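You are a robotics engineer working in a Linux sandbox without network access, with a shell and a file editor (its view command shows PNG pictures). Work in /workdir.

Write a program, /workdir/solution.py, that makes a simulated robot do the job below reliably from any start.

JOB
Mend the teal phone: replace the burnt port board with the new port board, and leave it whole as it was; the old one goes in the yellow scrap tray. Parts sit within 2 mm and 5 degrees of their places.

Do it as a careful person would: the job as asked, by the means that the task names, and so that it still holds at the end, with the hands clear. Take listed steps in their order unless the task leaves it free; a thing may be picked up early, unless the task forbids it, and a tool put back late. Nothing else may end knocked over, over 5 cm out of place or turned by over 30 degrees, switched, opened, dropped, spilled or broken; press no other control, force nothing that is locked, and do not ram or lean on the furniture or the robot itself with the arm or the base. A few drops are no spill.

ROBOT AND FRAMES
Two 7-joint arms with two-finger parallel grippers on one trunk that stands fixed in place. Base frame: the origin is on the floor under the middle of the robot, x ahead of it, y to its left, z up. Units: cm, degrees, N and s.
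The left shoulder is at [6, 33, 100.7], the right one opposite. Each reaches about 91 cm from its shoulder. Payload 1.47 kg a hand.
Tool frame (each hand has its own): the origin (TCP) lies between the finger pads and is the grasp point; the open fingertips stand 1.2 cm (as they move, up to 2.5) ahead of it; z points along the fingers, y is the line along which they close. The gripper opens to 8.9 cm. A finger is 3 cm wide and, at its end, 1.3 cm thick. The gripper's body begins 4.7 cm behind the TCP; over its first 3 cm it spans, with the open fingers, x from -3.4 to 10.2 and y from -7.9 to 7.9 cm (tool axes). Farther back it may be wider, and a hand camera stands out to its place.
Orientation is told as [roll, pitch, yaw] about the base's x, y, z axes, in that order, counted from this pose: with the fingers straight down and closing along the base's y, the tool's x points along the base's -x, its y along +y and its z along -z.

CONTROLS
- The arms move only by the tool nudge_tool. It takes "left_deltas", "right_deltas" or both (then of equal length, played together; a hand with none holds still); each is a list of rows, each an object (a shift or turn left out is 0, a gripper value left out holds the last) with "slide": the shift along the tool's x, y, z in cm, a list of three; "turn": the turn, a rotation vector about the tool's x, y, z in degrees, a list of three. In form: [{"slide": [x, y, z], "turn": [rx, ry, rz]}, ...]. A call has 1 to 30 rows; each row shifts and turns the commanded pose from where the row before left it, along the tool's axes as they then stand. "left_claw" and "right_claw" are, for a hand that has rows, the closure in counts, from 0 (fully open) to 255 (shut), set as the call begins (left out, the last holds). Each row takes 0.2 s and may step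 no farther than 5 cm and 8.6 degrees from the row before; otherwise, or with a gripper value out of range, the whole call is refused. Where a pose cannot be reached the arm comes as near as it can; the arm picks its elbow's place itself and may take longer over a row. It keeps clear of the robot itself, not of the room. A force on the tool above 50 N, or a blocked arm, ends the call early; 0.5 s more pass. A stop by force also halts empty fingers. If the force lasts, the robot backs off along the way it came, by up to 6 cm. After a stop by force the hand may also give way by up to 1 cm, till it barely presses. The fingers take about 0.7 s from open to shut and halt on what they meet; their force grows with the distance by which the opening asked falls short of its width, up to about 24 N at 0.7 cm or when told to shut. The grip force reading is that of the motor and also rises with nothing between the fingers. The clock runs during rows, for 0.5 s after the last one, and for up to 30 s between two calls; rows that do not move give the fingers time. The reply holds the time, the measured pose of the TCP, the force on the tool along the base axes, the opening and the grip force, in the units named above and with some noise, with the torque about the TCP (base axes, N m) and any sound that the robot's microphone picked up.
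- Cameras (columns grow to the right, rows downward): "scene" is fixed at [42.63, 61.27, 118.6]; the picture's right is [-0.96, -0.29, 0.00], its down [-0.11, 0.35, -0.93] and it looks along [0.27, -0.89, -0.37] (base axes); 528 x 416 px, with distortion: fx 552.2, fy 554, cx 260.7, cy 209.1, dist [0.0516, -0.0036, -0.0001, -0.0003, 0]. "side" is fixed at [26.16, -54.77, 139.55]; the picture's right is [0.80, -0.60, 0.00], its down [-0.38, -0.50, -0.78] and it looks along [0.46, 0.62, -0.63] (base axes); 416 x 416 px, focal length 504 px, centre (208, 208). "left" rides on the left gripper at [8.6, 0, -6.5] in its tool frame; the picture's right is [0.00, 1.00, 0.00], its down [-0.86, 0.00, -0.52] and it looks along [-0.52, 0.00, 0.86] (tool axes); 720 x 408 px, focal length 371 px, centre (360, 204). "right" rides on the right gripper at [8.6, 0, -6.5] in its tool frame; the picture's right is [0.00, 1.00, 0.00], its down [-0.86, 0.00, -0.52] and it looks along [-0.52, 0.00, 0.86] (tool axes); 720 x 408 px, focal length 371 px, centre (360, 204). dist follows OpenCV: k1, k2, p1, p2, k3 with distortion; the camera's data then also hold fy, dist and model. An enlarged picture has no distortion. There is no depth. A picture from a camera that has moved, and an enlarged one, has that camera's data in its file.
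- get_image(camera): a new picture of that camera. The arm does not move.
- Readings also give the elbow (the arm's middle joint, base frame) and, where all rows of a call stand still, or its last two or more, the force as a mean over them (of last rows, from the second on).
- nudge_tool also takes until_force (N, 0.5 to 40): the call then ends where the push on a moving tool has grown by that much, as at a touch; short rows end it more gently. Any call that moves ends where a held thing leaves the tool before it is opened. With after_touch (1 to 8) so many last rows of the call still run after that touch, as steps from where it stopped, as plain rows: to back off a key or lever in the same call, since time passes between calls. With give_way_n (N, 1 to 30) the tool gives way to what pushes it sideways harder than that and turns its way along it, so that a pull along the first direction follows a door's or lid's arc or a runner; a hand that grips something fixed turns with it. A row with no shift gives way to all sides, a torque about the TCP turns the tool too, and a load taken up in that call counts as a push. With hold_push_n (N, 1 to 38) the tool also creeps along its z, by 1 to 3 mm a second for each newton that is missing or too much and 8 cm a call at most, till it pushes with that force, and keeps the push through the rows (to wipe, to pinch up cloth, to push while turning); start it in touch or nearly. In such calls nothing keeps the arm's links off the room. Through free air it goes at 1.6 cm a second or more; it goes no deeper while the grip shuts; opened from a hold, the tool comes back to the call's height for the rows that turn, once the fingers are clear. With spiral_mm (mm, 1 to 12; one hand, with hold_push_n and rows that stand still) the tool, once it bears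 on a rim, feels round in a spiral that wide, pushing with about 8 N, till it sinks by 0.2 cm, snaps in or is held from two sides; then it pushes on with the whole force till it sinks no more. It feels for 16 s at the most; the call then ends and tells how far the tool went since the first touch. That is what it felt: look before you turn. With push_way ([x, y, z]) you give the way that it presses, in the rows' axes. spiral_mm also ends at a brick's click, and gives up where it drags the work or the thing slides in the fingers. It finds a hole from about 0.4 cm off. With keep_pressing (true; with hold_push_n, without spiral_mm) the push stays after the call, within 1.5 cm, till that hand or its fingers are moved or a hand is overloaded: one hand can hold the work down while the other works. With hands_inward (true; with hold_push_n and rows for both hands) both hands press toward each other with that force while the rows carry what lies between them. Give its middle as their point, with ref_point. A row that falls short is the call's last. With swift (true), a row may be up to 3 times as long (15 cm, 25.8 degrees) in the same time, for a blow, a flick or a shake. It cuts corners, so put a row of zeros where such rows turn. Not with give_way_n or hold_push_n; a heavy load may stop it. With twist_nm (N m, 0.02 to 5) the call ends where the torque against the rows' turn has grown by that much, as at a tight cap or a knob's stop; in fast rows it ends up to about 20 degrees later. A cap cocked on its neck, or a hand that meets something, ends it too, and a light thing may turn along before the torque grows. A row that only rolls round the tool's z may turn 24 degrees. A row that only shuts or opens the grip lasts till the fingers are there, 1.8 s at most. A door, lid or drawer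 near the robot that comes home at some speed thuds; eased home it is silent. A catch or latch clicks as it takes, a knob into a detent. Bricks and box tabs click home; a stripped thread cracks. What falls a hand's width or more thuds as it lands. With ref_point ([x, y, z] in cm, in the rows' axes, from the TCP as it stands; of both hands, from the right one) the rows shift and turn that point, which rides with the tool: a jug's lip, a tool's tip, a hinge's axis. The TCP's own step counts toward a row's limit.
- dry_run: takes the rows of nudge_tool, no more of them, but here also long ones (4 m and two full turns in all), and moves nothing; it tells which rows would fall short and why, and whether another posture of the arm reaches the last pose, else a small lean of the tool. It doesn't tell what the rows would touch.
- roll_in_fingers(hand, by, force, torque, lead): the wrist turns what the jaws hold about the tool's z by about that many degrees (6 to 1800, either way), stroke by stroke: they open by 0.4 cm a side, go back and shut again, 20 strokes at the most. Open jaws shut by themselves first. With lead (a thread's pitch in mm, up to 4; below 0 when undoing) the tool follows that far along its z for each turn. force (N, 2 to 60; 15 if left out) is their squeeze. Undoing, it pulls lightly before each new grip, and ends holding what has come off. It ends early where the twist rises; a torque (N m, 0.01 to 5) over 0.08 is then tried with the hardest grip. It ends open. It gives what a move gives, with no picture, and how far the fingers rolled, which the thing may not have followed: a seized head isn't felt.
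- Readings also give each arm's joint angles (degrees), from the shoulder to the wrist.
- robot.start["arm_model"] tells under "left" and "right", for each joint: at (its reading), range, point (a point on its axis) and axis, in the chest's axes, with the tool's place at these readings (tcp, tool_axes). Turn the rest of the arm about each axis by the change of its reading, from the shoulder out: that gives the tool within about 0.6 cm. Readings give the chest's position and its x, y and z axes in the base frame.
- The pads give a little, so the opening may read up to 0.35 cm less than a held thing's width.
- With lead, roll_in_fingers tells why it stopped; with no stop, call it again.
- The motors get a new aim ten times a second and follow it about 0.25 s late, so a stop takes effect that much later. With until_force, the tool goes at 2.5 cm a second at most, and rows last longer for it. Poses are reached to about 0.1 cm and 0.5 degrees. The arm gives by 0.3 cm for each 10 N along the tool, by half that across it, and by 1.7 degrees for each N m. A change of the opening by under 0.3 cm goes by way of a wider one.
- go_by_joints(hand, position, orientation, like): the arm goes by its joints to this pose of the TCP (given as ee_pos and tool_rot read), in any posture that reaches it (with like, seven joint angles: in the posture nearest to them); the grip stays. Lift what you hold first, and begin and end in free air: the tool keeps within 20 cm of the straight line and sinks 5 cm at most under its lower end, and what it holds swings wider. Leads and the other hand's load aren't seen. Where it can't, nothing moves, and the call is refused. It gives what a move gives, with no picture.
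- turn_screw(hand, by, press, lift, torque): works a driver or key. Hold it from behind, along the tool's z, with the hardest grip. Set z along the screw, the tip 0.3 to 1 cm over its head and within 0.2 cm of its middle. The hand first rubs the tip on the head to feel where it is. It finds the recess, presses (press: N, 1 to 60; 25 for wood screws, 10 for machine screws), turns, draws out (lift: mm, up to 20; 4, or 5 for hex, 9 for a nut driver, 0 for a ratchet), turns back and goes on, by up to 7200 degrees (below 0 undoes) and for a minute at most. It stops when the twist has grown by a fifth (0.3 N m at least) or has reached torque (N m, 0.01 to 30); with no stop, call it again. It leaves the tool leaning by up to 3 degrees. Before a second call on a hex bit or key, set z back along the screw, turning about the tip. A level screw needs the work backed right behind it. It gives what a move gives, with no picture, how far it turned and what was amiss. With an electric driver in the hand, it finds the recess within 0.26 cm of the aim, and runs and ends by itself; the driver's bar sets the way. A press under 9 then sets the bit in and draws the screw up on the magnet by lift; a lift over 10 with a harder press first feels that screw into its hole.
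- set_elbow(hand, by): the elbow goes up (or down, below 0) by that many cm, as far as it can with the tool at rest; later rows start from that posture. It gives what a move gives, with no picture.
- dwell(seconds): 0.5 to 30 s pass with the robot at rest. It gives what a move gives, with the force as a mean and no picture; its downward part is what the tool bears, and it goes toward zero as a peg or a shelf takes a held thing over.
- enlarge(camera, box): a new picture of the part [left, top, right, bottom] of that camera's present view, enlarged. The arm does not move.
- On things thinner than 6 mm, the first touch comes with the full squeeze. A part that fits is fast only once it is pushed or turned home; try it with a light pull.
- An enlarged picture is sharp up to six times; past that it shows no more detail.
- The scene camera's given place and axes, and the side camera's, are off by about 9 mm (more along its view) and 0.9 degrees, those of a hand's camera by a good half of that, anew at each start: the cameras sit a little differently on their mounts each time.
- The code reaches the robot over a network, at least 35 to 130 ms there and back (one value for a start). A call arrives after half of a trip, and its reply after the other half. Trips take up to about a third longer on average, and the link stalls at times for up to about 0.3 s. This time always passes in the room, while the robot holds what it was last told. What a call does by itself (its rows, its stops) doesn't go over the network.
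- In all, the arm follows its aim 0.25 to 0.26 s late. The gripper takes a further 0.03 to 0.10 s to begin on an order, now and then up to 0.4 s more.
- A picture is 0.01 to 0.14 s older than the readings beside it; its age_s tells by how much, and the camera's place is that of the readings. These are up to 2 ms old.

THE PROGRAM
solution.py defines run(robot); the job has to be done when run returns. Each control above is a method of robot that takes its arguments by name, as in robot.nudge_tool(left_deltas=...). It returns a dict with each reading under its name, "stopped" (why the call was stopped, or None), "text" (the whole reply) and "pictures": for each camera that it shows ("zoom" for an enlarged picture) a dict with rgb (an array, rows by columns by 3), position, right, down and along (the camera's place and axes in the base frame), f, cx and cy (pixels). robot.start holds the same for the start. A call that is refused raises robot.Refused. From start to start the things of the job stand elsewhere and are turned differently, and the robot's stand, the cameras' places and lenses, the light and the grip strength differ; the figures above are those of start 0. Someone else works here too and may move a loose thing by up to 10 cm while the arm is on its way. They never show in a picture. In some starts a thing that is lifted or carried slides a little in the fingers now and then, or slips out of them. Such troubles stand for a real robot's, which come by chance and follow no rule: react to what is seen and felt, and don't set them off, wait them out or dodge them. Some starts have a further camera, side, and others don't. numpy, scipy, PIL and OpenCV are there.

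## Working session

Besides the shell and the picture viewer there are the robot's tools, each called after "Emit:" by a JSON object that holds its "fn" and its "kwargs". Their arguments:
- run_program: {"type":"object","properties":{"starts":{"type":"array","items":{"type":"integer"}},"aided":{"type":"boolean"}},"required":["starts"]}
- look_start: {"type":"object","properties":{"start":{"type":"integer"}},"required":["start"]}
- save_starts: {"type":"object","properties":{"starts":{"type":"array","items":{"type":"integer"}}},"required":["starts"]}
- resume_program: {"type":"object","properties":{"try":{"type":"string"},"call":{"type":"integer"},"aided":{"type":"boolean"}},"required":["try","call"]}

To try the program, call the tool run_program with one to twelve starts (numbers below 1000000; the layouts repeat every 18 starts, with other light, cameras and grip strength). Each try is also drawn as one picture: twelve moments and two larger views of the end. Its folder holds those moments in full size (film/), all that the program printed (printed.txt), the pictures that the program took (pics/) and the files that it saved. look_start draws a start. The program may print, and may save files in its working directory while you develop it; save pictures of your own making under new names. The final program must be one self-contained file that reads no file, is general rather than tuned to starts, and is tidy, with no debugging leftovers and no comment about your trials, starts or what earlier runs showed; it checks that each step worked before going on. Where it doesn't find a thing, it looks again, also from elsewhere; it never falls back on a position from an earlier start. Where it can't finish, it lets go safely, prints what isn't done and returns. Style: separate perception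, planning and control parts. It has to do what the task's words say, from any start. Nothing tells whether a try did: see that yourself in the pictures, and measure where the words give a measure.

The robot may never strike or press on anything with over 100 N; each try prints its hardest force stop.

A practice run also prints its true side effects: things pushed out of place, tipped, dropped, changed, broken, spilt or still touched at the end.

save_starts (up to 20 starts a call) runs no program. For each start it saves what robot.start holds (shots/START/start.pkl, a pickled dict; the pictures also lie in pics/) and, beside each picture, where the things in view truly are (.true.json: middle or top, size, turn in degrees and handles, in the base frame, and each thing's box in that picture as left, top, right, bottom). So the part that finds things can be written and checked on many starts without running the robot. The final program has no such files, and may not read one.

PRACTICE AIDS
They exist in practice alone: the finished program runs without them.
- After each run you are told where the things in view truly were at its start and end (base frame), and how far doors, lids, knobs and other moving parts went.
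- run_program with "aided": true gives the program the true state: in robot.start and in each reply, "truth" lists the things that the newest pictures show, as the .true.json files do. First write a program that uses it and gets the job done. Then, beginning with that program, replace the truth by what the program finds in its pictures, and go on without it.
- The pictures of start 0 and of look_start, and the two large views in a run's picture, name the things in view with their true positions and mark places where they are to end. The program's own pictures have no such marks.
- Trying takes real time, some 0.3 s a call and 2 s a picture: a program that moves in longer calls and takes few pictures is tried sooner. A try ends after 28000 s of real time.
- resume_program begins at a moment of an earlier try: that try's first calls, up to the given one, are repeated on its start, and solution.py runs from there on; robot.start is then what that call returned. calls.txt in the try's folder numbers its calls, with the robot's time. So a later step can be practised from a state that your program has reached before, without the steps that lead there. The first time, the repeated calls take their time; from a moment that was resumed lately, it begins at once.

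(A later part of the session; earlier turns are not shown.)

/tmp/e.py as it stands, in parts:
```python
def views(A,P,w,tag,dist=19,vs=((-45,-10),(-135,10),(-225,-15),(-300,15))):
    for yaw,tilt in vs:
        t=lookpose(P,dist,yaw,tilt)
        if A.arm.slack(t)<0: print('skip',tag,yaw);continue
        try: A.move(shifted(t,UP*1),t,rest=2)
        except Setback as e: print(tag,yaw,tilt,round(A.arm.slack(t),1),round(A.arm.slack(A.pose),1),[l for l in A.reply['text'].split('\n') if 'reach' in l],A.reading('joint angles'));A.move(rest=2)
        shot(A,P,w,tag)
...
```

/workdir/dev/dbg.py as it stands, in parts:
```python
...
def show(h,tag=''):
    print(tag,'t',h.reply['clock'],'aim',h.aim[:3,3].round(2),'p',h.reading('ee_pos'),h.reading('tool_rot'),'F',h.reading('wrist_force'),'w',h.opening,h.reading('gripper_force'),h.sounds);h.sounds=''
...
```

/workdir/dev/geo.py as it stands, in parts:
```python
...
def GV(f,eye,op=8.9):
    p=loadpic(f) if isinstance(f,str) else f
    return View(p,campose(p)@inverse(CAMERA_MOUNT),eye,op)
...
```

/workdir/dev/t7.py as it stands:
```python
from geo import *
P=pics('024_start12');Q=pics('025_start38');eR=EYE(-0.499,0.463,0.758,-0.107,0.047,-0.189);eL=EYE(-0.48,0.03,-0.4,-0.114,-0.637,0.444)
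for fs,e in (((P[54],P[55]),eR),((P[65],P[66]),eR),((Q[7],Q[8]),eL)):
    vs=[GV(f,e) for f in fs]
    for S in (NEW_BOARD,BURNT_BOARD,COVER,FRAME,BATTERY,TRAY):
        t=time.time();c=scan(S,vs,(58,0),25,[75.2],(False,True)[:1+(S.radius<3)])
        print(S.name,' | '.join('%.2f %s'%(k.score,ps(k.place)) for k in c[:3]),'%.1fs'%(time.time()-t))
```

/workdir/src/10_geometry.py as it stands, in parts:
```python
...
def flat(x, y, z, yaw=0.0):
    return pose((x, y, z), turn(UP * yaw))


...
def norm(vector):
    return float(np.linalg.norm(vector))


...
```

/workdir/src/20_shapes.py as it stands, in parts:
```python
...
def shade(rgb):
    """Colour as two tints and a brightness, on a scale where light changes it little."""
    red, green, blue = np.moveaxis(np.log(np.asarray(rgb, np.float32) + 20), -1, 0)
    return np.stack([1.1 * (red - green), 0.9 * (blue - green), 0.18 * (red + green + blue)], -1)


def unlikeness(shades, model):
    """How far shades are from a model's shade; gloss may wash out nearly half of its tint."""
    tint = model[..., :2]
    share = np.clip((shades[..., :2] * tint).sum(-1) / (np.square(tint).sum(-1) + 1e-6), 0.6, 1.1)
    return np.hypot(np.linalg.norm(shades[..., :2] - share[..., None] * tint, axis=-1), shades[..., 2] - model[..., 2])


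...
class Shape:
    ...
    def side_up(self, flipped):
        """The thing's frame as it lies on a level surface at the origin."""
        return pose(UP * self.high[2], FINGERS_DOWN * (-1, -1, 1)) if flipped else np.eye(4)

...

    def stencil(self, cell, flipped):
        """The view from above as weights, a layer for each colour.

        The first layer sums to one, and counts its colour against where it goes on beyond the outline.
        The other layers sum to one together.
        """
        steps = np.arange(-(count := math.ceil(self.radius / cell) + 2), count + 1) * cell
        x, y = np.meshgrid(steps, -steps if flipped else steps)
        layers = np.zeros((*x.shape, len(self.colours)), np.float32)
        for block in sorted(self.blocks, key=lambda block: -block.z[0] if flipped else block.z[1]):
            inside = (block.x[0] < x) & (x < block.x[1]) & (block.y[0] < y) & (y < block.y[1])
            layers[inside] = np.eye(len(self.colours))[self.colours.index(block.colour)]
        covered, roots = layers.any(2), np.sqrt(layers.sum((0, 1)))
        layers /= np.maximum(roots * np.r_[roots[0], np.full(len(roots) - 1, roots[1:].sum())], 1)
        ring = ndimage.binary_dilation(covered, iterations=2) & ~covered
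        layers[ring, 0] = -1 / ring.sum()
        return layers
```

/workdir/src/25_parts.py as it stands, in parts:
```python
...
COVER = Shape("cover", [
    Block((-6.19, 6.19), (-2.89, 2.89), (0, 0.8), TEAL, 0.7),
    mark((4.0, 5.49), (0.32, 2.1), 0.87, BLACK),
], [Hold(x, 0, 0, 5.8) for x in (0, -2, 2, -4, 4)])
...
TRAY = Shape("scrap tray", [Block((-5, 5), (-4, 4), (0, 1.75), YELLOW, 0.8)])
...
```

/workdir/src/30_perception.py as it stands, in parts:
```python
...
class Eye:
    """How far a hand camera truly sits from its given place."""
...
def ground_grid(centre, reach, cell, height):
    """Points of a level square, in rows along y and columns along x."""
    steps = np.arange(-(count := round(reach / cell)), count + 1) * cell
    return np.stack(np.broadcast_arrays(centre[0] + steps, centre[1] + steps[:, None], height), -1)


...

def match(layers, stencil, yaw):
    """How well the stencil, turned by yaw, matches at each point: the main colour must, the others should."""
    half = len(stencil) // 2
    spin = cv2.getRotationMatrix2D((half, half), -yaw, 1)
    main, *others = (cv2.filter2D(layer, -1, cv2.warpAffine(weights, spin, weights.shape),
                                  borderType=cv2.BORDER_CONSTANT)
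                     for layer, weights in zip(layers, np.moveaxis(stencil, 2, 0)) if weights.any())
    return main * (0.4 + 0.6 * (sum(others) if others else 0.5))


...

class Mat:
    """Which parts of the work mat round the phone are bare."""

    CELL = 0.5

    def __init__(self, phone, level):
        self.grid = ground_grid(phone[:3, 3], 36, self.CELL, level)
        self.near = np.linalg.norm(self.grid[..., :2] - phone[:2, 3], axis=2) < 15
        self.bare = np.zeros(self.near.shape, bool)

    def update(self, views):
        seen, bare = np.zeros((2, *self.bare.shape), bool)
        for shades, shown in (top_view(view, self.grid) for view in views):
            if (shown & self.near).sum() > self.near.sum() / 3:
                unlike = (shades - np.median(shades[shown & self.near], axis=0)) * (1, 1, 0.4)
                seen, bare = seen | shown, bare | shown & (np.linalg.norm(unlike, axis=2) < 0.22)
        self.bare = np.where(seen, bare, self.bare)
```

View /workdir/pics/a.png

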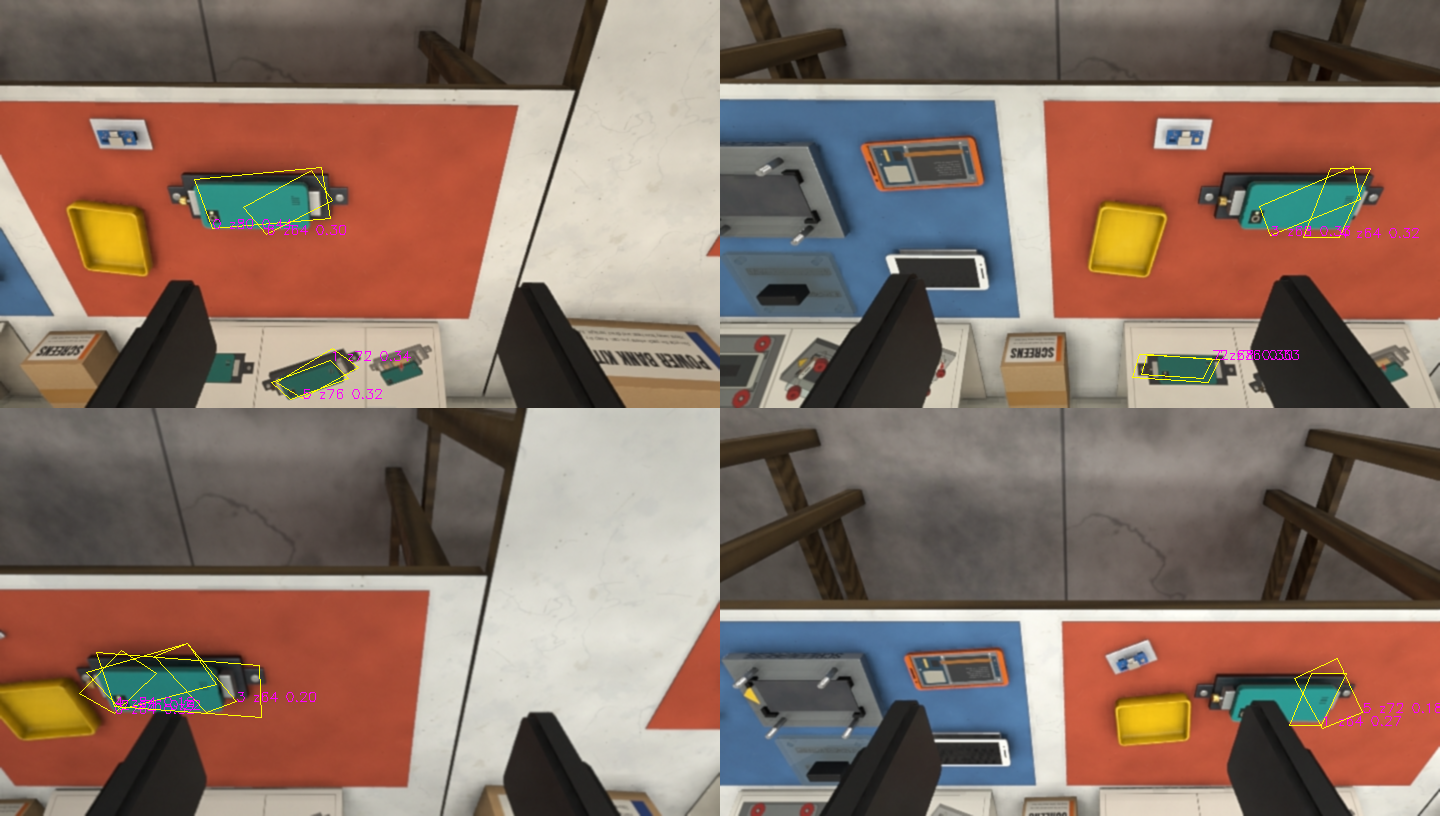

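```bash
cd /workdir; python - <<'E'
p='src/20_shapes.py';s=open(p).read()
a=s.index('    def stencil(');
s=s[:a]+'''    def stencil(self, cell, flipped):
        """The view from above as weights, a layer for each colour.

        The first layer sums to one inside the outline and to minus one in a ring round it.
        The other layers together sum to less than one, the more the larger their colours show.
        """
        steps = np.arange(-(count := math.ceil(self.radius / cell) + 2), count + 1) * cell
        x, y = np.meshgrid(steps, -steps if flipped else steps)
        layers = np.zeros((*x.shape, len(self.colours)), np.float32)
        for block in sorted(self.blocks, key=lambda block: -block.z[0] if flipped else block.z[1]):
            inside = (block.x[0] < x) & (x < block.x[1]) & (block.y[0] < y) & (y < block.y[1])
            layers[inside] = np.eye(len(self.colours))[self.colours.index(block.colour)]
        covered = layers.any(2)
        ring = ndimage.binary_dilation(covered, iterations=2) & ~covered
        layers[..., 0] = layers[..., 0] / layers[..., 0].sum() - ring / ring.sum()
        layers[..., 1:] /= math.sqrt(layers[..., 1:].sum() * covered.sum()) + 1
        return layers


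'''
open(p,'w').write(s)
p='src/30_perception.py';s=open(p).read()
a=s.index('def match(');b=s.index('class Mat:')
s=s[:a]+'''def likeness(shape, views, grid):
    """For each of the shape's colours, how much each point of the grid looks like it in the views."""
    total, count = 0.0, 0.3
    for shades, shown in (top_view(view, grid) for view in views):
        unlike = unlikeness(shades, shade(shape.colours)[:, None, None])
        total, count = total + np.exp(-(unlike / 0.3) ** 2) * shown, count + shown
    return (total / count).astype(np.float32)


def match(layers, stencil, yaw):
    """How well the stencil, turned by yaw, matches at each point: the main colour must, the others should."""
    half = len(stencil) // 2
    spin = cv2.getRotationMatrix2D((half, half), -yaw, 1)
    main, *others = (cv2.filter2D(layer, -1, cv2.warpAffine(weights, spin, weights.shape),
                                  borderType=cv2.BORDER_CONSTANT)
                     for layer, weights in zip(layers, np.moveaxis(stencil, 2, 0)) if weights.any())
    return main * (1 - stencil[..., 1:].sum() + sum(others))


Candidate = namedtuple("Candidate", "place score")


def scan(shape, views, centre, reach, heights, flips=(False,)):
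    """Where, by its colours, the shape may lie level with its foot at one of the heights; the likeliest first."""
    cell, yaws, found = shape.radius / 9, range(0, 360, 15), []
    for flipped, height in itertools.product(flips, heights):
        top = shape.high[2] - shape.blocks[0].z[0] if flipped else shape.blocks[0].z[1]
        grid = ground_grid(centre, reach + shape.radius, cell, height + top)
        layers, stencil = likeness(shape, views, grid), shape.stencil(cell, flipped)
        scores = np.array([match(layers, stencil, yaw) for yaw in yaws])
        best = scores.max(0)
        for row, column in np.argwhere((best == ndimage.maximum_filter(best, 9)) & (best > 0.1)):
            place = flat(*grid[row, column, :2], height, yaws[scores[:, row, column].argmax()])
            found.append(Candidate(place @ shape.side_up(flipped), best[row, column]))
    kept = []
    for candidate in sorted(found, key=lambda candidate: -candidate.score)[:100]:
        if all(norm(candidate.place[:2, 3] - other.place[:2, 3]) > shape.radius for other in kept):
            kept.append(candidate)
    return kept


'''+s[b:]
open(p,'w').write(s)
E
cd dev; sed -i 's/\[75.2\]/[74.2,75.4,76.5]/' t7.py; cat > t12.py <<'E'
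from geo import *
for n in range(18):
    vs=[GV(f'/workdir/shots/{n}/pics/000_{s}.png',Eye()) for s in ('left','right')];T={}
    for s in ('left','right'): T.update({t['name']:t for t in json.load(open(f'/workdir/shots/{n}/pics/000_{s}.true.json'))['things']})
    out=[]
    for S,name,hs in ((COVER,'teal back cover',np.arange(64,88,2)),(TRAY,'yellow scrap tray',[74.2])):
        c=scan(S,vs,(62,0),33,hs)
        if name not in T: out.append('-');continue
        d=[norm(k.place[:2,3]-T[name]['centre'][:2]) for k in c]
        out.append(S.name[:3]+' '+' '.join('%.2f%s'%(k.score,'*' if e<3 else '') for k,e in zip(c[:4],d))+(' z%.0f'%c[0].place[2,3] if S is COVER else ''))
    print(n,' | '.join(out))
E
export OMP_NUM_THREADS=1; (python t12.py > /tmp/a0 & python t7.py > /tmp/a1; wait); cat /tmp/a0 /tmp/a1
```

```text
0 cov 0.56* 0.34 0.32 0.28 z78 | scr 0.53*
1 cov 0.58* 0.47 0.37 0.30 z76 | scr 0.53*
2 cov 0.53* 0.22 0.21 0.19 z78 | scr 0.55*
3 cov 0.47* 0.30 0.30 0.22 z76 | scr 0.49*
4 cov 0.51* 0.35 0.35 0.33 z76 | -
5 cov 0.31* 0.19 0.17 0.16 z78 | scr 0.51*
6 cov 0.40 0.31 0.21 0.19 z68 | scr 0.50*
7 cov 0.65* 0.34 0.33 0.31 z76 | scr 0.51*
8 cov 0.45* 0.33 0.29 0.29 z76 | scr 0.46*
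9 cov 0.52* 0.29 0.22 0.16 z78 | scr 0.43*
10 cov 0.53* 0.32 0.30 0.25 z76 | scr 0.47*
11 cov 0.57* 0.35 0.34 0.34 z76 | -
12 cov 0.58* 0.31 0.31 0.30 z78 | scr 0.56*
13 cov 0.45* 0.31 0.30 0.21 z76 | -
14 cov 0.60* 0.34 0.24 0.21 z76 | scr 0.29
15 cov 0.54* 0.33 0.19 0.19 z78 | scr 0.49*
16 cov 0.52* 0.34 0.34 0.26 z78 | scr 0.44*
17 cov 0.51* 0.40 0.38 0.34 z76 | -
new board 0.23 [58.46  5.99 76.5 ] y-90 t0 | 0.20 [59.38 -3.45 75.83] y0 t180 15.3s
burnt board 0.47 [ 64.22 -18.19  74.63] y90 t180 | 0.46 [55.47 -0.46 74.63] y0 t180 | 0.45 [55.47  2.3  74.63] y0 t180 13.8s
cover 0.69 [53.44 19.01 74.2 ] y-90 t0 0.9s
frame 0.29 [40.61 16.67 74.2 ] y90 t0 | 0.27 [58.    3.62 76.5 ] y-90 t0 | 0.25 [40.61 -7.97 74.2 ] y-90 t0 1.7s
battery 0.20 [65.38 -0.41 74.2 ] y-120 t0 1.9s
scrap tray 0.44 [ 62.31 -16.52  74.2 ] y90 t0 0.6s
new board 0.27 [58.46  5.99 76.5 ] y-90 t0 | 0.14 [59.38 -2.99 76.93] y0 t180 16.8s
burnt board 0.47 [ 64.22 -18.19  74.63] y90 t180 | 0.46 [55.47  0.   74.63] y0 t180 | 0.45 [55.7   5.53 75.83] y0 t180 16.4s
cover 0.66 [54.2  19.01 75.4 ] y-90 t0 1.0s
frame 0.68 [67.42 10.15 74.2 ] y-90 t0 | 0.33 [40.61 13.77 76.5 ] y90 t0 | 0.22 [58.  -2.9 75.4] y-90 t0 1.9s
battery 0.70 [67.02 -0.41 74.2 ] y-90 t0 1.8s
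scrap tray 0.56 [ 63.74 -17.23  75.4 ] y0 t0 | 0.12 [68.05  1.44 74.2 ] y90 t0 0.6s
new board 0.45 [ 63.3  -26.48  76.93] y90 t180 | 0.44 [ 45.1  -26.48  76.93] y90 t180 | 0.36 [ 49.71 -26.48  76.93] y90 t180 16.8s
burnt board 0.33 [38.88 26.48 74.63] y90 t180 | 0.22 [39.81 -6.22 74.63] y0 t180 | 0.22 [39.81  2.99 74.63] y0 t180 16.6s
cover 0.57 [52.68  6.08 75.4 ] y-90 t0 1.2s
frame 0.27 [33.36 -9.42 76.5 ] y-90 t0 | 0.23 [34.09 18.12 76.5 ] y90 t0 | 0.18 [36.26  2.9  76.5 ] y165 t0 1.8s
battery 0.12 [ 63.74 -14.75  75.4 ] y180 t0 2.0s
scrap tray 0.42 [ 63.74 -12.93  74.2 ] y60 t0 0.6s
```

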